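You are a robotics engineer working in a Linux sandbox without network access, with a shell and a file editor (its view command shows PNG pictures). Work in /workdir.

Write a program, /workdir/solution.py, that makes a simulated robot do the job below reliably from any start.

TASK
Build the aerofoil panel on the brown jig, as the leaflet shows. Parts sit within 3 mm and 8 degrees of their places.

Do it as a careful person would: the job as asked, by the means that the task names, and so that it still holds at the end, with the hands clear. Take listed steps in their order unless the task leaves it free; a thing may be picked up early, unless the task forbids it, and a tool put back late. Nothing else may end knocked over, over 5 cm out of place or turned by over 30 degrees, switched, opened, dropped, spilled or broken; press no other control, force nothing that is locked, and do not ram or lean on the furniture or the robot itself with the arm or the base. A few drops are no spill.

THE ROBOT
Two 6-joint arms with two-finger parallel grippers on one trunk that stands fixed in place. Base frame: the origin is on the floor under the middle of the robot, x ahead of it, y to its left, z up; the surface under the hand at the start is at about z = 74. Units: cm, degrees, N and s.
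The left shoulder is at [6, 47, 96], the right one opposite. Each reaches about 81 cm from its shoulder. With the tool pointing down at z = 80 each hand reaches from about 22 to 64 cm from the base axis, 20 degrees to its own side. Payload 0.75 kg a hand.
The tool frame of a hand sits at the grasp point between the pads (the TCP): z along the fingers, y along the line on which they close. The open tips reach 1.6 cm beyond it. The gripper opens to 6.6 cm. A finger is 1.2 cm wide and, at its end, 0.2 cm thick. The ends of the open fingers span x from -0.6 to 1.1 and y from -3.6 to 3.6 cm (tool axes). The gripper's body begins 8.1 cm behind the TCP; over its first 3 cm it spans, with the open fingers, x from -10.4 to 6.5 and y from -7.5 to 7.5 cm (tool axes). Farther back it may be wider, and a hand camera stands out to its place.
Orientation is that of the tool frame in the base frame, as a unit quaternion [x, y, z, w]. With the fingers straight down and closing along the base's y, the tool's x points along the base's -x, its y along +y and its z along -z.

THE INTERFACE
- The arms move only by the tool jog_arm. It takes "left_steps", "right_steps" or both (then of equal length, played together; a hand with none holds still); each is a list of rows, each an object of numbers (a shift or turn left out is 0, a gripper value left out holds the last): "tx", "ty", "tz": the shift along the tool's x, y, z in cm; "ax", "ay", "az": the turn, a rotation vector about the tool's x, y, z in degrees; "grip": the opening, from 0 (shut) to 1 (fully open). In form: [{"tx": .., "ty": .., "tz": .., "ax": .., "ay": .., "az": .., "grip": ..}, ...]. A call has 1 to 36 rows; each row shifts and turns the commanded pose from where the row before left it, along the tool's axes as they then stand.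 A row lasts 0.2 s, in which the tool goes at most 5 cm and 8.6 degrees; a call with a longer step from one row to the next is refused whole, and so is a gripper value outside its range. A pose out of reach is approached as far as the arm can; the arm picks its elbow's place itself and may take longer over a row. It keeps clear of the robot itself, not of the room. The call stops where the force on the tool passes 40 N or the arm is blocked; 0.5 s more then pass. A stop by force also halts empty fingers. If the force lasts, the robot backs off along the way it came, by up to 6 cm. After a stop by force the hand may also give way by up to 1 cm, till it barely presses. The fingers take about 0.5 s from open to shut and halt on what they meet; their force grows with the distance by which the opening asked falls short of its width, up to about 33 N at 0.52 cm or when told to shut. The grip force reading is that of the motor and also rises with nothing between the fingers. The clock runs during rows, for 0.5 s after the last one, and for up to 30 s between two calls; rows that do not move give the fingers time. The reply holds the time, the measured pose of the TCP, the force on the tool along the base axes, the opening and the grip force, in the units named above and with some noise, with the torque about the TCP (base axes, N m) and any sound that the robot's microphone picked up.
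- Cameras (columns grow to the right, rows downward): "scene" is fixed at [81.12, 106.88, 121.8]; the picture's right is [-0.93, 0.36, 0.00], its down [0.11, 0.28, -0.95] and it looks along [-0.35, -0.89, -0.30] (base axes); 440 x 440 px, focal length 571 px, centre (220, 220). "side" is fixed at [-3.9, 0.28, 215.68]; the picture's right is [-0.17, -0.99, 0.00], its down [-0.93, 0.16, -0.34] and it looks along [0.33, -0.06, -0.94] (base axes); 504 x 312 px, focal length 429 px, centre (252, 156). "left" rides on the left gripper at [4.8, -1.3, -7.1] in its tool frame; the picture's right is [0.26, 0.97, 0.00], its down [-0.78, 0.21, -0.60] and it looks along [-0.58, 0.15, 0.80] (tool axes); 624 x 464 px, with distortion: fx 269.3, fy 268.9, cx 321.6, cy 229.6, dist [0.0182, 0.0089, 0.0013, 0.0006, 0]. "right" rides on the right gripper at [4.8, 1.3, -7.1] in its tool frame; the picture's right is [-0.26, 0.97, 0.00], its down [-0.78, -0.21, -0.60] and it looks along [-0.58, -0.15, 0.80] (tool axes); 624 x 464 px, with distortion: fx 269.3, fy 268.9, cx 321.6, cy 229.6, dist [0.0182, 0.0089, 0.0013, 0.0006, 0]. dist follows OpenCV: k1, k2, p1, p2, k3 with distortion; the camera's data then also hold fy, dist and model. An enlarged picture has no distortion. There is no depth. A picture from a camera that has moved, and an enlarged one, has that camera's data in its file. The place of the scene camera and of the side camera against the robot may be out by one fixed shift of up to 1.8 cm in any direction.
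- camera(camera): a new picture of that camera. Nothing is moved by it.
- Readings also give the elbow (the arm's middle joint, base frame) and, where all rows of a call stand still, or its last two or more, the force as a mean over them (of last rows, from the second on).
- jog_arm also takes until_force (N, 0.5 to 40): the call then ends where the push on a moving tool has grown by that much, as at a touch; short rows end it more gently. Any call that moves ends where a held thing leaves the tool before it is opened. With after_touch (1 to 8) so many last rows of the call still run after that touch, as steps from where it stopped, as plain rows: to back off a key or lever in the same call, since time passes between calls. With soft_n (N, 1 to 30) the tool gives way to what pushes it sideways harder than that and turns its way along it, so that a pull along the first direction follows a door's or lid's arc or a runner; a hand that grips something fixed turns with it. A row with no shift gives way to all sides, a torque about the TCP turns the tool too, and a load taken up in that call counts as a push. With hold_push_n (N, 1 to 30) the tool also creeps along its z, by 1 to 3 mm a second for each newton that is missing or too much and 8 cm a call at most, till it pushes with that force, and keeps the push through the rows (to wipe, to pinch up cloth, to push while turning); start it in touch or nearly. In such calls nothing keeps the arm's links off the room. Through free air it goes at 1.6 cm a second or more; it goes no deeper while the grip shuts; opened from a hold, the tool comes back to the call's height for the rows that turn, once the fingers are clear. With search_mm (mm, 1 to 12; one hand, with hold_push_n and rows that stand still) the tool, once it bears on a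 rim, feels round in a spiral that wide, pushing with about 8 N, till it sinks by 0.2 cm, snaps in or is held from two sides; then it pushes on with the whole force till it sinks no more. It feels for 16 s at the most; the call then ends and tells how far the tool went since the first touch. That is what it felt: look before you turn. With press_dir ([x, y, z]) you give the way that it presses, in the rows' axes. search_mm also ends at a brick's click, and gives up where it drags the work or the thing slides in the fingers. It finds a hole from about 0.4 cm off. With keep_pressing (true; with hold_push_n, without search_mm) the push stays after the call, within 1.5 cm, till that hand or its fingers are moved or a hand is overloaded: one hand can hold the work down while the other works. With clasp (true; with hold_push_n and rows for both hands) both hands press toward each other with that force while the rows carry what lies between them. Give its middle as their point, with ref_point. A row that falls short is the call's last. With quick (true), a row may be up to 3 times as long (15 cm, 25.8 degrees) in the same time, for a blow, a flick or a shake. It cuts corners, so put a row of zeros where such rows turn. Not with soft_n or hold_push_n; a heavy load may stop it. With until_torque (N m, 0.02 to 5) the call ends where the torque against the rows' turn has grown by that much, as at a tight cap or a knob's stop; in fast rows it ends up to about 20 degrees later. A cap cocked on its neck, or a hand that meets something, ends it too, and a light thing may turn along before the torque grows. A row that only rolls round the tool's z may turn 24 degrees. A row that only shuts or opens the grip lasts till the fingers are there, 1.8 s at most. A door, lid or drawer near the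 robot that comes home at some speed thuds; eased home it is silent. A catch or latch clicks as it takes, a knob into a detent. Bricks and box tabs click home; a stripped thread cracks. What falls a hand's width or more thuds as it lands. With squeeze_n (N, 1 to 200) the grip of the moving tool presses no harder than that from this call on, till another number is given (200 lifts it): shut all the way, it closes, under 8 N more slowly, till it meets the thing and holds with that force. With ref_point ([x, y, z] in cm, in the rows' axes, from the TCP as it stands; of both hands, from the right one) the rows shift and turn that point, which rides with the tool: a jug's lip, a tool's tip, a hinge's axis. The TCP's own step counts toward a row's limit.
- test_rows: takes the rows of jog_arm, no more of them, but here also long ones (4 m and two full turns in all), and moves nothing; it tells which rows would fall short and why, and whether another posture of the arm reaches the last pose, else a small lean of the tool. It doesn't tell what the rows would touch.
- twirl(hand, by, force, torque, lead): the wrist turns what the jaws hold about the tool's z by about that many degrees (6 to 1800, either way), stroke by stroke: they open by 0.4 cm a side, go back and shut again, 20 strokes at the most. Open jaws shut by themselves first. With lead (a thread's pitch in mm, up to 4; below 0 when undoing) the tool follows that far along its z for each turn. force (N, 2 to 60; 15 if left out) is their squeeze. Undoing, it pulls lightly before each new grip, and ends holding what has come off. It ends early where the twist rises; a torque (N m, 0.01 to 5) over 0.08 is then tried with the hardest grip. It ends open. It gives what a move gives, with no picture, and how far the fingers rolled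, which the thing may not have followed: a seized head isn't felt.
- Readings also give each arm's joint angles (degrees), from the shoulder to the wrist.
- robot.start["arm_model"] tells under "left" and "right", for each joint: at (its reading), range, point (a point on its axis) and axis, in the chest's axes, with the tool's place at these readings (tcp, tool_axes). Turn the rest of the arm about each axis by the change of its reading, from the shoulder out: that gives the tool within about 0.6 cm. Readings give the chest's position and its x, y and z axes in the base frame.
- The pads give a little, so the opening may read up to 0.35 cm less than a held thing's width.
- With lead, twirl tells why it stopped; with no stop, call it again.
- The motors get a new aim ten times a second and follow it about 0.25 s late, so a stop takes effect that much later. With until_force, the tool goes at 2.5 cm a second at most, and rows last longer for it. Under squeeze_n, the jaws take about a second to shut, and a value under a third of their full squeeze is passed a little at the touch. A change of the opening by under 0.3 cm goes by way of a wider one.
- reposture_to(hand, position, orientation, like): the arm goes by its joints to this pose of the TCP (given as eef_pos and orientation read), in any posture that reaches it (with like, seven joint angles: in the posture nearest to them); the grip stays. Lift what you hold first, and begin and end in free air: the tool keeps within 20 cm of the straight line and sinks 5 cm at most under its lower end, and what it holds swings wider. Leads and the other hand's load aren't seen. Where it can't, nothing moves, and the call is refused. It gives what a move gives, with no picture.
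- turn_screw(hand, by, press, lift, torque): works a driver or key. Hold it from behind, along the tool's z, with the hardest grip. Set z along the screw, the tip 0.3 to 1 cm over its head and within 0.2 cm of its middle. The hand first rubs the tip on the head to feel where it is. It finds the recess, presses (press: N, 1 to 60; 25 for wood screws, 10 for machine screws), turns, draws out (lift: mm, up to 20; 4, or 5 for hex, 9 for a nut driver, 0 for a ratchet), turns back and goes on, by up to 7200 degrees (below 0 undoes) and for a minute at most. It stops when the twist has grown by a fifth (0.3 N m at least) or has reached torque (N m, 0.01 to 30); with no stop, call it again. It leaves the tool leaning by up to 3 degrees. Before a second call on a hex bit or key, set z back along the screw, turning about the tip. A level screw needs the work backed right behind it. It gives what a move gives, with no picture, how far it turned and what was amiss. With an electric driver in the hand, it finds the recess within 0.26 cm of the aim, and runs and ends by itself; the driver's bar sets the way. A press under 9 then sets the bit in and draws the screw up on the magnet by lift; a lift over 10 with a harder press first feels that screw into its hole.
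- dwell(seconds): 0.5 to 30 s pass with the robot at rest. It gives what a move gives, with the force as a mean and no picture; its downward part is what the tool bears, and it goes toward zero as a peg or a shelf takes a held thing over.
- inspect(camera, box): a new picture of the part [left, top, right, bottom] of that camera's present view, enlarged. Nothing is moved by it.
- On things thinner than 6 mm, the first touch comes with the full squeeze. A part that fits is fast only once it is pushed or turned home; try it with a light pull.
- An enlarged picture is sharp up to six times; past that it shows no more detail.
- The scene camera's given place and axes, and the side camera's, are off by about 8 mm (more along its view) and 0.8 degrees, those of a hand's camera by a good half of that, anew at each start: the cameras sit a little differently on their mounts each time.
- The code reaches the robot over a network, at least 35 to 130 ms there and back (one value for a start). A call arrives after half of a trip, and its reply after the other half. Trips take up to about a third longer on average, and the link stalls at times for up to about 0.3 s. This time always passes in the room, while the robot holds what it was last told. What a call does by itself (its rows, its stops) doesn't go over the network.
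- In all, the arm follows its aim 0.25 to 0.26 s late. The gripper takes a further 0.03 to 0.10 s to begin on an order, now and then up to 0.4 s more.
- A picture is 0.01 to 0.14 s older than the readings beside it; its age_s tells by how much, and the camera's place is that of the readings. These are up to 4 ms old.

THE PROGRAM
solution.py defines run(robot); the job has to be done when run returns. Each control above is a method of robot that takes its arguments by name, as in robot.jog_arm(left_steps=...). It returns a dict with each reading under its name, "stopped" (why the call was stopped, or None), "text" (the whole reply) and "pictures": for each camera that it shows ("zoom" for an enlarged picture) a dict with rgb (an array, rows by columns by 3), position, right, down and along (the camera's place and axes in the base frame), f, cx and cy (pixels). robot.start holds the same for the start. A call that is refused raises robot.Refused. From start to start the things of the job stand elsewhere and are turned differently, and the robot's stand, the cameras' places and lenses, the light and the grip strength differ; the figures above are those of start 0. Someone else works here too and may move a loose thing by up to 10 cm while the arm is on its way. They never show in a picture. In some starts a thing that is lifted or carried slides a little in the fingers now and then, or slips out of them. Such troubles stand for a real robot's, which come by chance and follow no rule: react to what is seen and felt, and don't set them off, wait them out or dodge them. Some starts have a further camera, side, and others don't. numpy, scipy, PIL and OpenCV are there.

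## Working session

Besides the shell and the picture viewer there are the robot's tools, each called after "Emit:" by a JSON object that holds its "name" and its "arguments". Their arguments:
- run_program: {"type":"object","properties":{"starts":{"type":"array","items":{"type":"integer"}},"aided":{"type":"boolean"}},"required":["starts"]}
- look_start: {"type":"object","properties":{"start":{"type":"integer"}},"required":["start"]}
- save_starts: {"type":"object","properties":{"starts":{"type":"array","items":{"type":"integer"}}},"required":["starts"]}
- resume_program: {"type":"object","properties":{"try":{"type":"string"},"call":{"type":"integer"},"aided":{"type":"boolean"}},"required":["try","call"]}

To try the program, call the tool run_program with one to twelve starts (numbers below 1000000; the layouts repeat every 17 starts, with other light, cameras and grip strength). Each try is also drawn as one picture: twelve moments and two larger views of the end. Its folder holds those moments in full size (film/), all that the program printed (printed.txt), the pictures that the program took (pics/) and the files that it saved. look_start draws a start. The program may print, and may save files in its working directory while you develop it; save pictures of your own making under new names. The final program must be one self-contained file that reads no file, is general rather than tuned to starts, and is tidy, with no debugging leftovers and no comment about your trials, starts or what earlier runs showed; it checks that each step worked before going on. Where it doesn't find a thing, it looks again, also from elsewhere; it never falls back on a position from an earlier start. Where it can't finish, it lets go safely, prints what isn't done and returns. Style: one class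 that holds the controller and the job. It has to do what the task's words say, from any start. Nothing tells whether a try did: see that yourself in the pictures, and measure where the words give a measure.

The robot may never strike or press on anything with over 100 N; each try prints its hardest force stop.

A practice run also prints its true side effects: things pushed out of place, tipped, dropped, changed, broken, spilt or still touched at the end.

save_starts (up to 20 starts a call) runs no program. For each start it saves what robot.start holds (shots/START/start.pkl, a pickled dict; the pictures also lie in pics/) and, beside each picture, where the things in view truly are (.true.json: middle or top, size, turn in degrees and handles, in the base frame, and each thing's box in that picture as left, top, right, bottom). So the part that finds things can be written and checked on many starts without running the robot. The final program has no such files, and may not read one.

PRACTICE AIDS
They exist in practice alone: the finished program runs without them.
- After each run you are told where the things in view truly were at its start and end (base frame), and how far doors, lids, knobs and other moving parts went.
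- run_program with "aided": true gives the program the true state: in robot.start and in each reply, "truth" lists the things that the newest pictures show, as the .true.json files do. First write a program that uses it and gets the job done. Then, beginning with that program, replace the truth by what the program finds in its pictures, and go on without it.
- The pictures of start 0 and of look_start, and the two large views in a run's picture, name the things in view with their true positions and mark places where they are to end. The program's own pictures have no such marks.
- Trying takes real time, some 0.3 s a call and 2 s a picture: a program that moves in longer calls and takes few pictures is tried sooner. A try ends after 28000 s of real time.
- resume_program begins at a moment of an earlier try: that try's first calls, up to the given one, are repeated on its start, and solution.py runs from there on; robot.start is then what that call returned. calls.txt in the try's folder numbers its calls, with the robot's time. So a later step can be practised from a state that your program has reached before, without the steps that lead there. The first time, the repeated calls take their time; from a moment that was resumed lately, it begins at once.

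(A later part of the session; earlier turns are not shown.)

```bash
cd /workdir; wc -l src/*.py; cat src/h_move.py
```

```text
   289 src/a_geom.py
   152 src/b_view.py
   108 src/c_arm.py
   103 src/d_kinds.py
   160 src/d_shapes.py
   309 src/e_core.py
   311 src/f_find.py
   138 src/g_plan.py
   295 src/h_move.py
   167 src/i_job.py
   136 src/x1.py
     4 src/x2.py
    27 src/x3.py
    31 src/y_debug.py
     4 src/z_run.py
  2234 total

    # ------------------------------------------------------------ fine moves

    def glide(self, arm, *goals, **options):
        """Takes a hand along straight lines through poses."""
        tools = []
        for a, b in zip((arm.tool(), *goals), goals):
            distance, angle = apart(a, b)
            tools.extend(a @ exp6(log6(inv(a) @ b) * np.linspace(0, 1, int(max(distance / 0.9, angle / 4)) + 2)[1:, None]))
        postures = arm.joints(np.array(tools))
        if arm.room(postures).min() < -8:
            raise Failed(f"a way is out of the {arm.name} arm's reach")
        self.follow(arm, postures, arm.sag, **options)

    def nudge(self, arm, goal):
        """One correction of the aim toward a pose; a joint that has to turn back is first taken across its play."""
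        miss = arm.joints(goal) - arm.q
        if not abs(miss).max() < 20 or abs(arm.load()).max() > 6:
            raise Failed(f"the {arm.name} arm does not get to a pose")
        crossing = np.where(abs(miss) > 0.04, np.sign(miss) * Arm.PLAY - arm.slack, 0)
        self.drive(arm, self.spaced(arm, [arm.aim, arm.aim + 0.9 * miss + 0.8 * crossing]))

    def correct(self, arm, goal, tolerance, tries=4, points=((0, 0, 1.6),), sink=0.0):
        """Corrects a hand till some points of it are near enough; it may stay too low by sink."""
        for k in range(tries):
            miss = carry(arm.tool(), points) - carry(goal, points)
            low = np.clip(-miss[:, 2].mean(), 0, sink)
            if np.linalg.norm((miss + [0, 0, low]) * [1, 1, 0.3 if sink else 1], axis=1).max() < tolerance * (1 + 0.1 * k):
                break
            self.nudge(arm, shift(z=-low) @ goal)

    def steady(self, arm, *target, **options):
        """The same in free air, where the arm's load can be read off."""
        self.correct(arm, *target, **options)
        arm.sag = arm.load()

    def lower(self, arm, goal, push=0.6, way=np.array([0, 0, -1.0])):
        """Takes a hand down, or another way, to a pose, or till the aim lies that far ahead because it bears on something."""
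        for _ in range(18):
            rest = (goal - arm.tool())[:3, 3] @ way
            if rest < 0.05 or arm.strain() @ way > push:
                break
            self.nudge(arm, pose(-way * max(rest - 0.45, -0.1)) @ goal)

    # ------------------------------------------------------------ handling the parts

    def measure_hold(self, arm, views=None, fresh=False):
        """Finds how a part lies in the fingers: flat between the pads, but it may have slid or turned there, and one
        that was just picked up may be the other way round. Tells whether it lies much as before, so that the plan still holds."""
        if not arm.grips(arm.span):
            self.lose(arm)
            raise Failed("a part is no longer in the fingers")
        thing, views, pads = arm.held, views or [self.look(arm)], shift(0.24, 0, 1.2)
        thing.place = arm.tool() @ arm.anchor
        leeways = [0.25, 0.04, 0.25, 0.7, 4, 0.7], [0.7, 0.04, 0.7, 0.7, 13, 0.7]
        if not self.track(views, thing, arm.tool() @ pads, leeways, thing.place @ thing.kind.twins if fresh else ()):
            raise Failed("a held part does not show")
        arm.hold = inv(arm.tool()) @ thing.place
        if apart(arm.hold, arm.anchor)[1] > 90:
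            arm.anchor = arm.hold
            return False
        slide = log6(inv(pads) @ arm.hold @ inv(arm.anchor) @ pads) * [1, 0, 1, 0, 1, 0]
        if np.linalg.norm(slide[:3]) < 0.45 and abs(slide[4]) < 7:
            return True
        arm.anchor = pads @ exp6(slide) @ inv(pads) @ arm.anchor
        return False

    def lose(self, arm):
        self.forget(arm.held)
        arm.held = None

    def close_on(self, arm, thing, grasp, away):
        """Brings the open fingers round a part, along a way that a function of the distance gives, and shuts them."""
        tool, width, _ = grasp
        goal = thing.place @ tool
        self.glide(arm, away(goal, 3.5), away(goal, 2.6), width=opened(width))
        self.steady(arm, away(goal, 2.4), 0.25, sink=0.4)
        self.glide(arm, away(goal, 0.35))
        self.steady(arm, goal, 0.12)
        off = log6(inv(arm.tool()) @ goal)
        if np.linalg.norm(off[:3]) > 0.6:
            raise Failed("the fingers did not get round a part")
        self.drive(arm, [], 2, 0, squeeze_n=thing.kind.squeeze)
        if not arm.grips(width):
            self.grip(arm, opened(width))
            self.glide(arm, away(goal, 6))
            raise Failed("the fingers did not close on a part")
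        arm.held, arm.span, arm.misses, thing.stuck = thing, width, 0, False
        arm.hold = arm.anchor = exp6(off * [1, 0, 1, 0, 1, 0]) @ inv(tool)

    def open_to_look(self, arm, pose_there, width):
        wide = self.free_room(arm, pose_there[None], 6.6)[0] > 0.5
        self.travel(arm, pose_there, width=6.6 if wide else opened(width))
        return self.look(arm)

    def pick(self, arm, thing, place, grasp):
        """Looks at a part once more from close by and, if it lies as planned for, takes and lifts it."""
        thing.place = place
        self.park(self.other(arm))
        before = backed(place @ grasp[0], np.array([6.5, 5.5, 4.5, 3.5]))
        self.find_again(self.open_to_look(arm, before[(arm.room(arm.joints(before)) > 0).argmax()], grasp[1]), thing)
        distance, angle = apart(place, thing.place)
        if distance < 1.0 and angle < 10:
            self.close_on(arm, thing, grasp, backed)
            self.glide(arm, shift(z=5) @ arm.tool())
            self.measure_hold(arm, fresh=True)

    def hand_over(self, giver, taker, place, grasp):
        thing = giver.held
        self.travel(giver, place @ inv(giver.hold))
        if not self.measure_hold(giver):
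            return
        view = self.open_to_look(taker, thing.place @ grasp[0] @ shift(z=-6), grasp[1])
        held_at = thing.place
        if not self.track([view], thing, held_at @ grasp[0], [[0.3, 0.3, 0.3, 1, 1, 1]]):
            raise Failed("the second hand does not see the part")
        along = (inv(held_at) @ thing.place)[1, 3]
        if thing.kind.long and abs(along) > 1.2:
            giver.hold = giver.anchor = giver.hold @ shift(y=along)
            return self.move_hands()
        taker.trim, thing.place = held_at @ inv(thing.place), held_at
        self.close_on(taker, thing, grasp, lambda tool, distance: tool @ shift(z=-distance))
        giver.held = None
        self.grip(giver, opened(giver.span, 0.8))
        self.glide(giver, giver.tool() @ shift(z=-7))
        self.park(giver)
        self.measure_hold(taker)

    def let_go(self, arm, by):
        """Eases off, so that the fingers don't sink as they open, and opens them till they are free."""
        self.follow(arm, [arm.q], arm.sag)
        self.grip(arm, opened(arm.span, by))
        if arm.width > opened(arm.span, by) + 0.2:
            self.grip(arm, opened(arm.width, 0.5))
        arm.held = None
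        self.glide(arm, backed(arm.tool(), 6))

    def put_down(self, arm, place):
        self.travel(arm, shift(z=4) @ place @ inv(arm.hold))
        if self.measure_hold(arm):
            self.glide(arm, shift(z=0.7) @ place @ inv(arm.hold))
            self.lower(arm, shift(z=-0.5) @ place @ inv(arm.hold), 0.35)
            self.let_go(arm, 1.4)

    def set_aside(self, arm):
        """Lets go of whatever a hand holds just above a free part of the table."""
        x, y, yaw = grid(np.arange(-21, 16, 3), np.arange(-48, 46, 3), np.arange(0, 360, 45))
        depth = max(carry(arm.hold, arm.held.shape.cloud)[:, 2].max(), 1.7)
        tools = self.jig.place @ shift(x, y, depth + 0.4 - BOARD) @ pointing(yaw)
        tools = tools[arm.room(arm.joints(tools)) > 8]
        tools = tools[np.argsort(np.linalg.norm(tools[:, :3, 3] - carry(self.jig.place, (-5, 30 * arm.side, 0)), axis=1))]
        self.park(self.other(arm))
        for some in np.array_split(tools, 30):
            some = some[self.clearance(arm.held.shape, shift(z=1.6) @ some @ arm.hold, [arm.held, arm.body], 1.9) >= 1.9]
            some = some[self.free_room(arm, shift(z=1.2) @ some) > 1.4] if len(some) else some
            if len(some):
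                self.travel(arm, shift(z=5) @ some[0])
                self.glide(arm, shift(z=1.2) @ some[0])
                self.lower(arm, some[0], 0.35)
                self.forget(arm.held)
                return self.let_go(arm, 2.5)
        raise Failed("there is no room to put a part down")

    def look_from(self, *arms):
        """Pictures from hands that are over the jig, each measured against it."""
        views = [self.look(arm) for arm in arms]
        for view in views:
            self.calibrate(view)
        return views

    def watch(self, arm):
        """Measures the jig and the hold in one picture; the other hand looks at the end of a long part."""
        return self.measure_hold(arm, self.look_from(*[self.other(arm)] * arm.held.kind.long, arm))

    def misfit(self, thing, place):
        """How far the ends of a part lie beside, and how far above, where they would at a place."""
        ends = thing.shape.ends()
        misses = min(carry(thing.place @ thing.kind.turns, ends) - carry(place, ends), key=lambda each: abs(each).sum())
        return np.linalg.norm(misses[:, :2], axis=1).max(), misses[:, 2].max()

    def rub(self, arm, size):
        """Moves a hand's aim to and fro, along the span and across it, while it bears on something."""
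        tool, load = arm.tool(), arm.load()
        moves = [shift(y=size), shift(y=-size), shift(0.6 * size, 0.6 * size), shift(-0.6 * size, -0.6 * size),
                 shift(-0.6 * size, 0.4 * size), shift(0.6 * size, -0.4 * size), shift()]
        self.follow(arm, np.repeat(arm.joints(np.array(moves) @ tool), 3, 0), load)

    def insert(self, arm, seat, goal):
        """Lines a held part up over its seat, lowers it in, and lets go once it is seen to be in."""
        thing, helper = arm.held, self.other(arm)
        drop = goal[2, 3] - (self.jig.place @ seat.place)[2, 3]

        def above(height):
            return shift(z=height - drop) @ goal @ inv(arm.hold)

        if not thing.kind.long:
            self.park(helper)
        self.travel(arm, above(seat.depth + 4))
        if thing.kind.long:
            self.travel(helper, self.viewpoint(helper, carry(self.jig.place, (seat.place[0, 3], 17 * helper.side, 1)), 21), width=6.6)
            if not self.watch(arm):
                return
        self.glide(arm, above(seat.depth + 1.3))
        for _ in range(3):
            for height, tolerance in ((0.9, 0.2), (0.65, 0.075)):
                if not self.watch(arm):
                    return
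                self.steady(arm, above(seat.depth + height), tolerance, 9, carry(arm.hold, thing.shape.ends()), 0.4)
            for size in (0, 0.3, 0.5):
                if size:
                    self.rub(arm, size)
                self.lower(arm, above(drop - 0.15))
                self.watch(arm)
                beside, over = self.misfit(thing, goal)
                if beside < 0.3 and over < 0.6 * (seat.depth - drop):
                    self.let_go(arm, 0.5)
                    self.grip(arm, 6.6)
                    return self.settle(thing, seat, self.look_from(*[helper] * thing.kind.long, arm))
            self.glide(arm, shift(z=seat.depth + 1.3 - (thing.place[2, 3] - goal[2, 3] + drop)) @ arm.tool())
        arm.misses += 1
        raise Failed(f"the {seat.name} does not go in")

    def point_at(self, spot, but=None):
        """Brings the shut fingers of a hand to just above a spot on the jig. Gives the arm and its pose at the spot."""
        yaw, lean, toward = grid(np.arange(-180, 180, 30), np.arange(0, 41, 10), (-45, 0, 45))
        tools = pose(spot) @ leaning(yaw, lean, toward) @ shift(-0.24, 0, -1.62)
        costs = self.access_costs(but, np.eye(4)[None], tools, np.zeros(len(tools)), 0)[0] + np.tile(lean / 10, 2)
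        if not np.isfinite(costs.min()):
            raise Failed("no hand can get at a part to press on it")
        arm, tool = self.arms[costs.argmin() // len(tools)], tools[costs.argmin() % len(tools)]
        self.park(self.other(arm))
        self.travel(arm, shift(z=3.5) @ tool, width=0)
        self.look_from(arm)
        self.glide(arm, shift(z=0.9) @ tool)
        self.steady(arm, shift(z=0.7) @ tool, 0.12, sink=0.3)
        return arm, tool

    def shove(self, spot, way, distance):
        """Pushes a spot of a part sideways."""
        arm, tool = self.point_at(spot - 1.2 * way)
        self.steady(arm, tool, 0.12)
        self.lower(arm, pose((distance + 1) * way) @ tool, 0.7, way)
        clear = pose(-0.8 * way) @ arm.tool()
        self.glide(arm, clear, shift(z=5) @ clear)

    def press(self, thing, place):
        """Shoves a part toward its place if it can be; else presses on it where it lies highest, and draws it that way."""
        there = min(thing.place @ thing.kind.turns, key=lambda each: apart(each, place)[1])
        for spot, way in thing.kind.shoves:
            way = place[:3, :3] @ way
            distance = (carry(place, spot) - carry(there, spot)) @ way
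            if distance > 0.16:
                return self.shove(carry(there, spot), way, distance)
        depths = (carry(there, thing.kind.spots) - carry(place, thing.kind.spots))[:, 2]
        spot = thing.kind.spots[depths.argmax()]
        arm, tool = self.point_at(carry(there, spot), thing)
        self.lower(arm, shift(z=-max(depths.max(), 0) - 0.4) @ tool, 0.7)
        way = (carry(place, spot * [1, 1, 0]) - carry(there, spot * [1, 1, 0]))[:2]
        if np.linalg.norm(way) > 0.15:
            self.correct(arm, shift(*np.clip(way, -0.5, 0.5)) @ arm.tool(), 0.07, 5)
        self.glide(arm, shift(z=5) @ arm.tool())

    def look_at_seat(self, thing):
        """New pictures of a part on the jig, of a long part one of either end."""
        x, y = (inv(self.jig.place) @ thing.place)[:2, 3]
        spots = [(self.right, -14), (self.left, 14)] if thing.kind.long else [(self.left if y > 8 else self.right, y)]
        views = []
        for arm, y in spots:
            views.append(self.view_of(arm, x, y, 22, 0, self.random.uniform(0, 30), self.random.uniform(-60, 60)))
            self.calibrate(views[-1])
        return views

    def measure_seat(self, views, thing, place):
        """How far a part that should be at a place lies beside it and above it; infinitely far if it does not show."""
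        guesses = [*place @ thing.kind.twins] + [thing.place] * (max(self.misfit(thing, place)) > 0.5)
        thing.place = place
        if self.track(views, thing, place, [[0.15, 0.15, 0.2, 1, 1.5, 0.7], thing.kind.play], guesses) > thing.kind.clarity:
            beside, over = self.misfit(thing, place)
            if over > -0.2:
                return beside, over
        return np.inf, np.inf

    def settle(self, thing, seat, views):
        """Makes sure that a part lies in its seat: presses it home if it is a little off, and looks again if in doubt."""
        place, thing.seat, thing.stuck = self.jig.place @ seat.place, None, True
        beside, over = self.measure_seat(views, thing, place)
        for attempt in range(5):
            if attempt:
                if beside < 2:
                    self.press(thing, place)
                beside, over = self.measure_seat(self.look_at_seat(thing), thing, place)
            if max(beside, over) < 0.19 + 0.02 * attempt:
                thing.place, thing.seat = place, seat
                return
        raise Failed(f"the {seat.name} does not sit in its place")
```

```bash
cd /workdir; cat src/i_job.py
```

```text
    # ------------------------------------------------------------ the job

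    def view_of(self, arm, x, y, distance, *attitude):
        """A picture of a spot of the table, given from the jig."""
        self.park(self.other(arm))
        self.travel(arm, self.viewpoint(arm, carry(self.jig.place, (x, y, -BOARD)), distance, *attitude), width=6.6)
        view = self.look(arm)
        self.read_colours(view)
        return view

    def survey(self):
        """Finds the leaflet, the rack with the ribs, and the loose parts."""
        left, right = self.left, self.right
        leaflet_views = [self.view_of(left, 13, 12, 32)]
        for distance in (0, 4, -4, 8):
            if self.find_rack([self.view_of(left, -2, 33, 32 + distance), self.view_of(left, -2, 33, 26 + distance, -90, 25, -90)]):
                break
        else:
            raise Failed("the rack was not found")
        bar_views = [self.view_of(left, -21, 8, 32)]
        leaflet_views.append(self.view_of(right, 13, -12, 32))
        self.find_leaflet(leaflet_views)
        for view in leaflet_views:
            self.read_colours(view)
            self.scan(view)
        for x in (19, 7, -6, -19):
            self.scan(self.view_of(right, x, -40, 32))
        bar_views.append(self.view_of(right, -21, -8, 32))
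        self.scan(bar_views[-1])
        for name, kind in self.kinds.items():
            if kind.long:
                self.find_bars(bar_views, kind, self.wanted(name))
        for name, kind in self.kinds.items():
            self.search(kind, self.wanted(name))

    def wanted(self, name):
        return sum(seat.name == name and not self.filled(seat) for seat in self.steps)

    def loose(self, kind):
        return [thing for thing in self.things if thing.kind is kind and thing.seat is None]

    def next_hint(self, kind):
        """The newest spot, in the jig's frame, that hinted at a kind of part and has no known part on it."""
        for k, (hinted, spot) in reversed(list(enumerate(self.hints))):
            if hinted is kind:
                del self.hints[k]
                if all(np.linalg.norm(carry(thing.place, thing.shape.cloud.mean(0)) - spot) > 2.5 for thing in self.things if thing.kind and not thing.seat):
                    return carry(inv(self.jig.place), spot)[:2]
        return None

    def search(self, kind, count=1):
        """Looks for parts of a kind till so many are known: closely where there were hints, then all over the table."""
        spots = np.array([(x, y) for x in (-20, -7, 6, 19) for y in (-44, -28, -10, 10, 28) if x < 15 or abs(y) > 20], float)
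        spots, here, views = list(spots + self.random.normal(size=spots.shape) * 2), np.array([0, -20]), []
        while spots and len(self.loose(kind)) < count:
            hint = self.next_hint(kind) if len(views) % 3 < 2 else None
            here = spots.pop(np.linalg.norm(spots - here, axis=1).argmin()) if hint is None else hint
            try:
                views.append(self.view_of(self.left if here[1] > 8 else self.right, *here, 33 if kind.long else 26 if hint is None else 21))
            except Failed:
                continue
            if kind.long:
                self.find_bars(views[-3:], kind, count - len(self.loose(kind)))
            else:
                self.scan(views[-1], [kind])

    def recover(self):
        """Takes the hands up from whatever they are at, and puts aside a part whose hold can't be made out."""
        for arm in self.arms:
            try:
                if self.free_room(arm, arm.tool()[None])[0] < 1.4:
                    self.glide(arm, shift(z=5) @ arm.tool())
                if arm.held:
                    try:
                        self.measure_hold(arm)
                    except Failed:
                        if arm.held:
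                            self.set_aside(arm)
            except TROUBLE as failure:
                print(failure)

    def advance(self, seat):
        """Makes the next move toward a filled seat; a part that lies on the jig is dealt with before the others."""
        kind = self.kinds[seat.name]
        if not any(arm.held for arm in self.arms):
            self.search(kind, self.wanted(seat.name) if self.failures else 1)
        loose = self.loose(kind)
        parts = [part for part in loose if self.holder(part)] or [part for part in loose if self.over_jig(part)] or loose
        if not parts:
            raise Failed(f"no {seat.name} was found")
        for part in parts:
            if not self.holder(part) and not part.stuck and max(self.misfit(part, self.jig.place @ seat.place)) < 1.2:
                return self.settle(part, seat, self.look_at_seat(part))
        _, move, arguments = min((self.plan(part, seat) for part in parts), key=lambda plan: plan[0])
        if move:
            return move(*arguments)
        if self.failures % 2:
            for part in parts:
                self.set_aside(self.holder(part)) if self.holder(part) else self.forget(part)
        raise Failed(f"there is no way to bring a {seat.name} to its place")

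    def over_jig(self, thing):
        return self.board.gap(carry(inv(self.jig.place) @ thing.place, thing.shape.cloud) * [1, 1, 0], 1).min() <= 0

    def filled(self, seat):
        return any(thing.seat is seat for thing in self.things)

    def fill(self, seat):
        """Brings a part to a seat, move by move, with a new plan after each."""
        self.failures = 0
        for _ in range(50):
            if self.filled(seat):
                self.reference = Shape().add(self.jig.shape, np.eye(4))
                for thing in self.things:
                    if thing.seat and "rib" in thing.seat.name:
                        self.reference.add(thing.shape, thing.seat.place)
                return
            try:
                self.advance(seat)
            except TROUBLE as failure:
                print(failure)
                self.recover()
                self.failures += 1
            if self.failures > 12:
                break
        raise Failed(f"gave up on the {seat.name}")

    def check_panel(self):
        """Looks the finished panel over from both ends; a part in doubt loses its seat. The ribs hide and hold the lower spar."""
        views = []
        for arm in self.arms:
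            for y, lean in ((11, 0), (2, 15)):
                views.append(self.view_of(arm, -1, y * arm.side, 25, 0, lean, 0))
                self.calibrate(views[-1])
        for thing in [thing for thing in self.things if thing.seat in self.steps[1:]]:
            nearest = sorted(views, key=lambda view: np.linalg.norm(view.camera[:3, 3] - thing.place[:3, 3]))
            place = thing.place
            if max(self.measure_seat(views[::2] if thing.kind.long else nearest[:2], thing, place)) > 0.22:
                thing.seat, thing.stuck = None, False
            thing.place = place

    def leave(self):
        """Lets go of everything and takes the hands clear, with three tries for each."""
        for arm in self.arms * 3:
            try:
                if arm.held:
                    self.set_aside(arm)
                self.park(arm)
            except TROUBLE as failure:
                print(failure)
                self.recover()

    def build(self):
        try:
            self.get_bearings()
            self.survey()
            for seat in self.steps:
                self.fill(seat)
            self.check_panel()
            for seat in self.steps:
                self.fill(seat)
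        except TROUBLE as failure:
            print(failure)
        self.leave()
        missing = [f"{seat.name} (part {k + 1})" for k, seat in enumerate(self.steps) if not self.filled(seat)]
        print("Not done: " + ", ".join(missing) if missing else "The panel is built.")
```

```bash
cd /workdir; cat src/a_geom.py src/b_view.py
```

```text
"""Builds the aerofoil panel on its jig with two soft arms that are steered by their hand cameras."""
from collections import namedtuple
from functools import lru_cache

import cv2
import numpy as np
from scipy.sparse.csgraph import dijkstra
from scipy.spatial import ConvexHull
from scipy.spatial.transform import Rotation


# ---------------------------------------------------------------- poses (4 x 4 matrices, cm and degrees)

def pose(p=(0, 0, 0), R=None):
    p, R = np.asarray(p, float), np.eye(3) if R is None else np.asarray(R)
    T = np.zeros(np.broadcast_shapes(p.shape[:-1], R.shape[:-2]) + (4, 4))
    T[..., :3, :3], T[..., :3, 3], T[..., 3, 3] = R, p, 1
    return T


def shift(x=0.0, y=0.0, z=0.0):
    return pose(np.stack(np.broadcast_arrays(x, y, z), -1))


def spin(axis, degrees):
    i, j = {"x": (1, 2), "y": (2, 0), "z": (0, 1)}[axis]
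    c, s = np.cos(np.radians(degrees)), np.sin(np.radians(degrees))
    T = np.tile(np.eye(4), np.shape(c) + (1, 1))
    T[..., i, i], T[..., i, j], T[..., j, i], T[..., j, j] = c, -s, s, c
    return T


def inv(T):
    R = np.swapaxes(T[..., :3, :3], -1, -2)
    return pose(-(R @ T[..., :3, 3:])[..., 0], R)


def exp6(v):
    """The pose of a shift and a rotation vector."""
    v = np.array(v, float)
    return pose(v[..., :3], Rotation.from_rotvec(v[..., 3:], degrees=True).as_matrix())


def log6(T):
    turns = Rotation.from_matrix(T[..., :3, :3].reshape(-1, 3, 3).copy()).as_rotvec(degrees=True)
    return np.concatenate([T[..., :3, 3], turns.reshape(T.shape[:-2] + (3,))], -1)


def adjoint(T):
    """Turns a small motion in the frame T into the same motion in the frame that T is given in."""
    R = T[:3, :3]
    return np.block([[R, np.radians(np.cross(T[:3, 3], R.T).T)], [np.zeros((3, 3)), R]])


def carry(T, points):
    return np.asarray(points, float) @ np.swapaxes(T[..., :3, :3], -1, -2) + (T[..., None, :3, 3] if T.ndim > 2 else T[:3, 3])


def unit(v):
    v = np.asarray(v, float)
    return v / np.maximum(np.linalg.norm(v, axis=-1, keepdims=True), 1e-12)


def apart(A, B):
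    """Distance and angle between two poses."""
    v = log6(inv(A) @ B)
    return np.linalg.norm(v[..., :3], axis=-1), np.linalg.norm(v[..., 3:], axis=-1)


def heading(T):
    return np.degrees(np.arctan2(T[..., 1, 0], T[..., 0, 0]))


def wrap(degrees):
    return (degrees + 180.0) % 360.0 - 180.0


def doubt(*sigmas):
    """A covariance from six standard deviations, or from one for the shifts and one for the turns."""
    return np.diag(np.repeat(sigmas, 6 // len(sigmas)) ** 2.0)


def grid(*axes):
    return [a.ravel() for a in np.meshgrid(*axes, indexing="ij")]


def shortest_path(lengths, start, end):
    """The length and the nodes of the shortest path in a graph; no nodes if there is none."""
    totals, before = dijkstra(lengths, indices=start, return_predecessors=True)
    path = [end] if np.isfinite(totals[end]) else []
    while path and path[0] != start:
        path.insert(0, before[path[0]])
    return totals[end], path


def pointing(yaw=0.0, ahead=0.0, aside=0.0):
    """The tool pointing down and closing along y, then leant toward +x and +y, then turned about z."""
    return spin("z", yaw) @ spin("x", aside) @ spin("y", 180 - np.asarray(ahead, float))


def leaning(yaw, lean, toward):
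    """The tool pointing down and turned about z, then leant toward a heading."""
    return spin("z", toward) @ spin("y", -lean) @ pointing(yaw - toward)


def backed(tool, distance):
    """A tool's pose drawn back, half along the fingers and half straight up."""
    return pose(np.asarray(distance)[..., None] * unit([0, 0, 1] - tool[..., :3, 2])) @ tool


# ---------------------------------------------------------------- shapes

def ear_clip(polygon):
    """Index triples that fill a plane polygon."""
    P = np.asarray(polygon, float)

    def side(a, b, c):
        return (b[0] - a[0]) * (c[..., 1] - a[1]) - (b[1] - a[1]) * (c[..., 0] - a[0])

    left = list(range(len(P)))
    if sum(side(P[0], P[i], P[i + 1]) for i in range(1, len(P) - 1)) < 0:
        left.reverse()
    triples = []
    while len(left) > 3:
        for k in range(len(left)):
            a, b, c = left[k - 1], left[k], left[(k + 1) % len(left)]
            rest = P[[i for i in left if i not in (a, b, c)]]
            inside = (side(P[a], P[b], rest) > 0) & (side(P[b], P[c], rest) > 0) & (side(P[c], P[a], rest) > 0)
            if side(P[a], P[b], P[c]) >= 0 and not inside.any():
                break
        triples.append((a, b, c))
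        del left[k]
    return triples + [tuple(left)]


class Shape:
    """A rigid form: triangles that hide things, edges that a picture can show, and convex solids to keep off."""

    def __init__(self):
        self.triangles = np.zeros((0, 3, 3))
        self.edges = np.zeros((0, 4, 3))      # two ends and the normals of the two faces
        self.sharp = np.zeros(0, bool)        # the others show only as an outline
        self.solids = []                      # points along the edges, and face planes
        self.cloud = np.zeros((0, 3))         # all those points

    def add_edges(self, rows, sharp):
        self.edges = np.concatenate([self.edges, rows])
        self.sharp = np.r_[self.sharp, np.broadcast_to(sharp, len(rows))]

    def add_face(self, ring):
        normal = np.cross(ring, np.roll(ring, -1, 0)).sum(0)
        flat = np.delete(ring, np.argmax(abs(normal)), 1)
        self.triangles = np.concatenate([self.triangles, ring[np.array(ear_clip(flat))]])

    def add_solid(self, corners):
        hull = ConvexHull(corners)
        lines = [hull.points[hull.vertices]]
        for k, (triple, neighbours) in enumerate(zip(hull.simplices, hull.neighbors)):
            for opposite, other in enumerate(neighbours):
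                if other > k and hull.equations[k, :3] @ hull.equations[other, :3] < 0.97:
                    a, b = hull.points[np.delete(triple, opposite)]
                    lines.append(np.linspace(a, b, int(min(np.linalg.norm(b - a) / 0.45, 40)) + 2)[1:-1])
        self.solids.append((np.concatenate(lines), np.unique(hull.equations.round(4), axis=0)))
        self.cloud = np.concatenate([self.cloud, *lines])
        return self

    def loft(self, a, b, caps=(True, True), rims=(True, True), hollow=False, seams=True, solid=True):
        """The body between two rings of points, or the hole between them. A "foot" rim stands on something."""
        a, b = np.asarray(a, float), np.asarray(b, float)
        axis = unit(np.cross(a, np.roll(a, -1, 0)).sum(0))
        if axis @ (b.mean(0) - a.mean(0)) < 0:
            a, b, axis = a[::-1], b[::-1], -axis
        a2, b2 = np.roll(a, -1, 0), np.roll(b, -1, 0)
        walls = unit(np.cross(b2 - a, b - a2)) * (-1 if hollow else 1)
        before = np.roll(walls, 1, 0)
        self.triangles = np.concatenate([self.triangles, np.stack([a, a2, b2], 1), np.stack([a, b2, b], 1)])
        if seams:
            self.add_edges(np.stack([a, b, before, walls], 1), (before * walls).sum(1) < 0.85)
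        for ring, following, normal, cap, rim in ((a, a2, -axis, caps[0], rims[0]), (b, b2, axis, caps[1], rims[1])):
            if rim:
                other = walls if rim == "foot" else np.broadcast_to(normal, walls.shape)
                self.add_edges(np.stack([ring, following, walls, other], 1), True)
            if cap:
                self.add_face(ring)
        if solid and not hollow:
            self.add_solid(np.r_[a, b])
        return self

    def box(self, x, y, z, standing=False, **options):
        return self.loft(rectangle(x, y, z[0]), rectangle(x, y, z[1]), rims=("foot" if standing else True, True), **options)

    def prism(self, profile, y, **options):
        """A profile in x and z, drawn out along y."""
        return self.loft([(u, y[0], w) for u, w in profile], [(u, y[1], w) for u, w in profile], **options)

    def add(self, other, place):
        self.triangles = np.concatenate([self.triangles, carry(place, other.triangles)])
        self.add_edges(np.concatenate([carry(place, other.edges[:, :2]), other.edges[:, 2:] @ place[:3, :3].T], 1), other.sharp)
        return self

    def rests(self):
        """The poses in which the shape lies still on the plane z = 0, with its middle over the origin."""
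        hull, middle = ConvexHull(self.cloud), self.solids[0][0].mean(0)
        found = []
        for plane in hull.equations[np.argsort(hull.equations[:, 2])]:
            height = -(plane[:3] @ middle + plane[3])
            foot = middle + (height - 0.002) * plane[:3]
            if (hull.equations[:, :3] @ foot + hull.equations[:, 3]).max() < 0 and all(T[2, :3] @ plane[:3] > -0.97 for T in found):
                turn = Rotation.align_vectors([[0, 0, -1]], [plane[:3]])[0].as_matrix()
                found.append(pose([0, 0, height], turn) @ pose(-middle))
        return np.array(found)

    def ends(self):
        """Points on the axes of the shape, near its ends."""
        low, high = self.solids[0][0].min(0), self.solids[0][0].max(0)
        return (low + high) / 2 + np.r_[np.eye(3)[:2], -np.eye(3)[:2]] * np.maximum((high - low) / 2 - 0.4, 0)

    def points(self, step):
        """Points along the edges, with the number of the edge that each lies on."""
        a, b = self.edges[:, 0], self.edges[:, 1]
        counts = np.maximum(1, np.round(np.linalg.norm(b - a, axis=1) / step)).astype(int)
        index = np.repeat(np.arange(len(a)), counts)
        t = (np.arange(len(index)) - (np.cumsum(counts) - counts)[index] + 0.5) / counts[index]
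        return a[index] + t[:, None] * (b - a)[index], index

    def gap(self, points, far):
        """How near points come to the solids (below 0: inside), up to far."""
        def within(chosen, corners):
            for axis, (low, high) in enumerate(zip(corners.min(0) - far, corners.max(0) + far)):
                values = points[chosen, axis]
                chosen = chosen[(values > low) & (values < high)]
            return chosen

        result = np.full(len(points), float(far))
        close = within(np.arange(len(points)), self.cloud)
        for corners, planes in self.solids if len(close) else ():
            near = within(close, corners)
            result[near] = np.minimum(result[near], (points[near] @ planes[:, :3].T + planes[:, 3]).max(1))
        return result

    def clearance(self, other, places, far):
        """How near another shape comes at each of its places in this one's frame, up to far."""
        result = np.full(len(places), float(far))
        low, high = other.cloud.min(0), other.cloud.max(0)
        middles, halves = carry(places, [(low + high) / 2])[:, 0], abs(places[:, :3, :3]) @ (high - low) / 2 + far
        near = ((middles + halves > self.cloud.min(0)) & (middles - halves < self.cloud.max(0))).all(1)
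        if near.any():
            for a, b, T in ((self, other, places[near]), (other, self, inv(places[near]))):
                result[near] = np.minimum(result[near], a.gap(carry(T, b.cloud).reshape(-1, 3), far).reshape(len(T), -1).min(1))
        return result


def rectangle(x, y, z):
    return [(x[0], y[0], z), (x[1], y[0], z), (x[1], y[1], z), (x[0], y[1], z)]


def circle(u, v, radius, n=16):
    t = np.arange(n) * 2 * np.pi / n
    return np.c_[u + radius * np.cos(t), v + radius * np.sin(t)]


def level(ring, z):
    return [(u, v, z) for u, v in ring]


def span(middle, half):
    return middle - half, middle + half


def hidden(points, triangles, slack=0.04):
    """Which points lie behind a triangle; both are given in a camera's frame."""
    result = np.zeros(len(points), bool)
    triangles = triangles[triangles[:, :, 2].max(1) > 0.5]
    if not len(points) or not len(triangles):
        return result
    flat = (points[:, :2] / points[:, 2:]).astype(np.float32)
    corners = (triangles[:, :, :2] / np.maximum(triangles[:, :, 2:], 1e-3)).astype(np.float32)
    low, high = corners.min(1), corners.max(1)
    near = ((low <= flat.max(0)) & (high >= flat.min(0))).all(1)
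    triangles, low, high = triangles[near], low[near], high[near]
    i, j = np.nonzero((flat[:, :1] >= low[:, 0]) & (flat[:, :1] <= high[:, 0])
                      & (flat[:, 1:] >= low[:, 1]) & (flat[:, 1:] <= high[:, 1]))
    a, b, c = triangles[:, 0], triangles[:, 1], triangles[:, 2]
    sides = np.stack([np.cross(a, b), np.cross(b, c), np.cross(c, a)], 1)
    volume = (sides[:, 0] * c).sum(1)
    weights = np.einsum("nkd,nd->nk", sides[j], points[i]) / np.where(abs(volume) < 1e-9, np.inf, volume)[j, None]
    behind = (weights.min(1) > 0) & (weights.sum(1) > 1 + slack / np.linalg.norm(points[i], axis=1))
    result[i[behind]] = True
    return result


# ---------------------------------------------------------------- pictures

Fit = namedtuple("Fit", "place spread share quality count")


class View:
    """One picture without distortion. Its camera's place in the room and what screens the view are set by its taker."""

    maps = {}

    def __init__(self, picture):
        self.f, self.centre = float(picture["f"]), np.array([picture["cx"], picture["cy"]]) - 0.5
        axes = np.c_[picture["right"], picture["down"], picture["along"]]
        self.camera = pose(picture["position"], Rotation.from_matrix(axes).as_matrix())
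        self.rgb = picture["rgb"].astype(np.float32)
        self.height, self.width = self.rgb.shape[:2]
        self.valid = np.ones((self.height, self.width), np.uint8)
        if "dist" in picture:
            key = (self.f, picture["fy"], *self.centre, *picture["dist"])
            if key not in View.maps:
                K = np.array([[self.f, 0, self.centre[0]], [0, picture["fy"], self.centre[1]], [0, 0, 1]])
                ideal = K.copy()
                ideal[1, 1] = self.f
                View.maps[key] = cv2.initUndistortRectifyMap(
                    K, np.array(picture["dist"], float), None, ideal, (self.width, self.height), cv2.CV_32FC1)
            self.rgb = np.maximum(cv2.remap(self.rgb, *View.maps[key], cv2.INTER_CUBIC, borderMode=cv2.BORDER_REPLICATE), 0)
            self.valid = cv2.remap(self.valid, *View.maps[key], cv2.INTER_NEAREST)
        self.valid = cv2.erode(self.valid, np.ones((7, 7), np.uint8), borderValue=0)
        self.tone = cv2.GaussianBlur(self.rgb, (0, 0), 0.6) + 25.0

    def pixel(self, points):
        """Pixels of points that are given in the camera's frame."""
        return self.f * points[..., :2] / np.maximum(points[..., 2:], 1e-3) + self.centre

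    def project(self, points):
        return self.pixel(carry(inv(self.camera), points))

    def ground(self, pixels, z):
        """Where the rays of pixels meet a level plane."""
        flat = (np.asarray(pixels, float) - self.centre) / self.f
        rays = np.concatenate([flat, np.ones(flat.shape[:-1] + (1,))], -1) @ self.camera[:3, :3].T
        return self.camera[:3, 3] + rays * (z - self.camera[2, 3]) / np.minimum(rays[..., 2:], -1e-3)

    def inside(self, pixels):
        u, v = np.moveaxis(np.round(np.clip(pixels, -1, 9999)).astype(int), -1, 0)
        ok = (u >= 0) & (v >= 0) & (u < self.width) & (v < self.height)
        ok[ok] = self.valid[v[ok], u[ok]] > 0
        return ok

    @staticmethod
    def sample(image, pixels):
        if not pixels.size:
            return np.zeros(pixels.shape[:-1] + image.shape[2:], image.dtype)
        pixels = np.clip(pixels, -9, 9999).astype(np.float32)
        flat = pixels.reshape(len(pixels), -1, 2)
        values = cv2.remap(image, flat[..., 0], flat[..., 1], cv2.INTER_LINEAR, borderMode=cv2.BORDER_REPLICATE)
        return values.reshape(pixels.shape[:-1] + image.shape[2:])

    def silhouette(self, shape, place, mask=None, corner=(0, 0)):
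        """Paints the solids of a shape, whose place is in the camera's frame, into a mask with this corner."""
        mask = np.zeros_like(self.valid) if mask is None else mask
        for cloud, _ in shape.solids:
            seen = carry(place, cloud)
            pixels = np.clip(self.pixel(seen[seen[:, 2] > 1]) - corner, -4000, 4000)
            if len(pixels) > 2:
                cv2.fillConvexPoly(mask, cv2.convexHull(np.round(pixels * 4).astype(np.int32)), 1, shift=2)
        return mask

    def edges(self, shape, place, screens, spacing=3.0):
        """Points on the edges of a shape that the camera sees, their normals in the picture, and their edges' numbers.

        The shape's place and the other triangles that may hide it are given in the camera's frame."""
        depth = max(6.0, np.linalg.norm(carry(place, shape.edges[:, 0]), axis=1).mean())
        points, index = shape.points(spacing * depth / self.f)
        edges = shape.edges[index]
        toward = unit(inv(place)[:3, 3] - points)
        facing = np.stack([(edges[:, 2] * toward).sum(1), (edges[:, 3] * toward).sum(1)], 1)
        keep = (facing.max(1) > 0.03) & (shape.sharp[index] | (facing.min(1) <= 0.03))
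        seen = carry(place, points)
        keep &= (seen[:, 2] > 2) & self.inside(self.pixel(seen))
        keep[keep] = ~hidden(seen[keep], np.concatenate([screens, carry(place, shape.triangles)]))
        tangent = self.pixel(carry(place, points + 0.01 * unit(edges[:, 1] - edges[:, 0]))) - self.pixel(seen)
        keep &= np.linalg.norm(tangent, axis=1) * seen[:, 2] / self.f > 0.002
        return points[keep], unit(tangent[keep])[:, ::-1] * [1, -1], index[keep]

    @staticmethod
    def rarity(normals):
        """Weights for edge points, so that the few that run across count as much as the many that run along."""
        bins = (np.arctan2(*normals.T) % np.pi / np.pi * 12).astype(int) % 12
        counts = np.bincount(bins, minlength=12)
        weights = 1 / (8 + counts + np.roll(counts, 1) + np.roll(counts, -1))[bins]
        return weights / weights.sum()

    def steps_across(self, pixels, normals, reach):
        """For each point the three clearest colour steps along its normal: offsets and strengths."""
        offsets = np.arange(-reach - 1.5, reach + 1.6, 0.5)
        along = normals[:, ::-1] * [1, -1]
        line = pixels[:, None] + offsets[:, None] * normals[:, None]
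        tone = sum(self.sample(self.tone, line + k * along[:, None]) for k in (-1.2, 0, 1.2)) / 3
        slope = tone[:, 2:] - tone[:, :-2]
        size = np.linalg.norm(slope, axis=2)
        slope = slope / cv2.blur(tone, (9, 1))[:, 1:-1]
        strength = np.linalg.norm(slope + 1.5 * (slope - slope.mean(2, keepdims=True)), axis=2)
        before, here, after = size[:, :-2], size[:, 1:-1], size[:, 2:]
        peaks = np.where((here >= before) & (here > after), strength[:, 1:-1], 0)
        exact = offsets[2:-2] + 0.25 * (before - after) / np.minimum(before - 2 * here + after, -1e-9)
        best = np.argsort(-peaks, axis=1)[:, :3]
        return np.take_along_axis(exact, best, 1), np.take_along_axis(peaks, best, 1)

    def fit(self, shape, expected, spread, screens, reaches=(4, 2), start=None):
        """Lays a shape's edges on those of the picture. Its place is in the camera's frame, its spread in its own.

        The shape may also show a little stouter or slimmer than it is, and points of one edge count for less each.
        Gives the place, its covariance, and the share (plain and by rarity) and the number of the points that were found."""
        prior = np.pad(np.linalg.inv(spread), (0, 1))
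        prior[6, 6] = 0.025 ** -2
        place = expected if start is None else start
        for reach in reaches:
            points, normals, index = self.edges(shape, place, screens)
            if len(points) < 8:
                return Fit(expected, spread, 0.0, 0.0, 0)
            seen = carry(place, points)
            offsets, strengths = self.steps_across(self.pixel(seen), normals, reach)
            clarity = np.clip((strengths - 0.035) / 0.1, 0, 1) / (1 + np.bincount(index)[index, None] / 10)
            slope = np.c_[normals, -(normals * seen[:, :2]).sum(1) / seen[:, 2]] * (self.f / seen[:, 2:]) @ place[:3, :3]
            J = np.c_[slope, np.radians(np.cross(points, slope)), (slope * unit(shape.edges[index, 2:].sum(1))).sum(1)]
            x, gone, rows = np.zeros(7), np.r_[log6(inv(expected) @ place), 0], np.arange(len(points))
            for k in range(9):
                misses = offsets - (J @ x)[:, None]
                weights = clarity * np.exp(-(misses / max(0.7, 1.2 * reach * 0.75 ** k)) ** 2)
                best = weights.argmax(1)
                miss, weight = misses[rows, best], weights[rows, best] / 0.5
                H = prior + J.T @ (J * weight[:, None])
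                x += np.linalg.solve(H, J.T @ (weight * miss) - prior @ (gone + x))
            place = place @ exp6(x[:6])
        found = ((abs(misses) < 0.9) & (strengths > 0.05)).any(1)
        quality = (np.exp(-(misses / 0.9) ** 2) * np.clip(strengths / 0.1, 0, 1) ** 2).max(1) @ self.rarity(normals)
        return Fit(place, np.linalg.inv(H)[:6, :6], found.mean(), quality, int(found.sum()))

    def scores(self, outline, places, width):
        """How clear a step there is, about width pixels wide, under edge points at each of many places."""
        points, normals, _ = outline
        smooth = np.log(cv2.GaussianBlur(self.tone, (0, 0), 0.6 * width))
        smooth += 1.5 * (smooth - smooth.mean(2, keepdims=True))
        result = []
        for batch in np.array_split(places, len(places) // 2000 + 1):
            pixels = self.pixel(carry(batch, points))
            step = self.sample(smooth, pixels + width * normals) - self.sample(smooth, pixels - width * normals)
            result.append((np.tanh(np.linalg.norm(step, axis=2) / 0.5) * self.inside(pixels)) @ self.rarity(normals))
        return np.concatenate(result)
```

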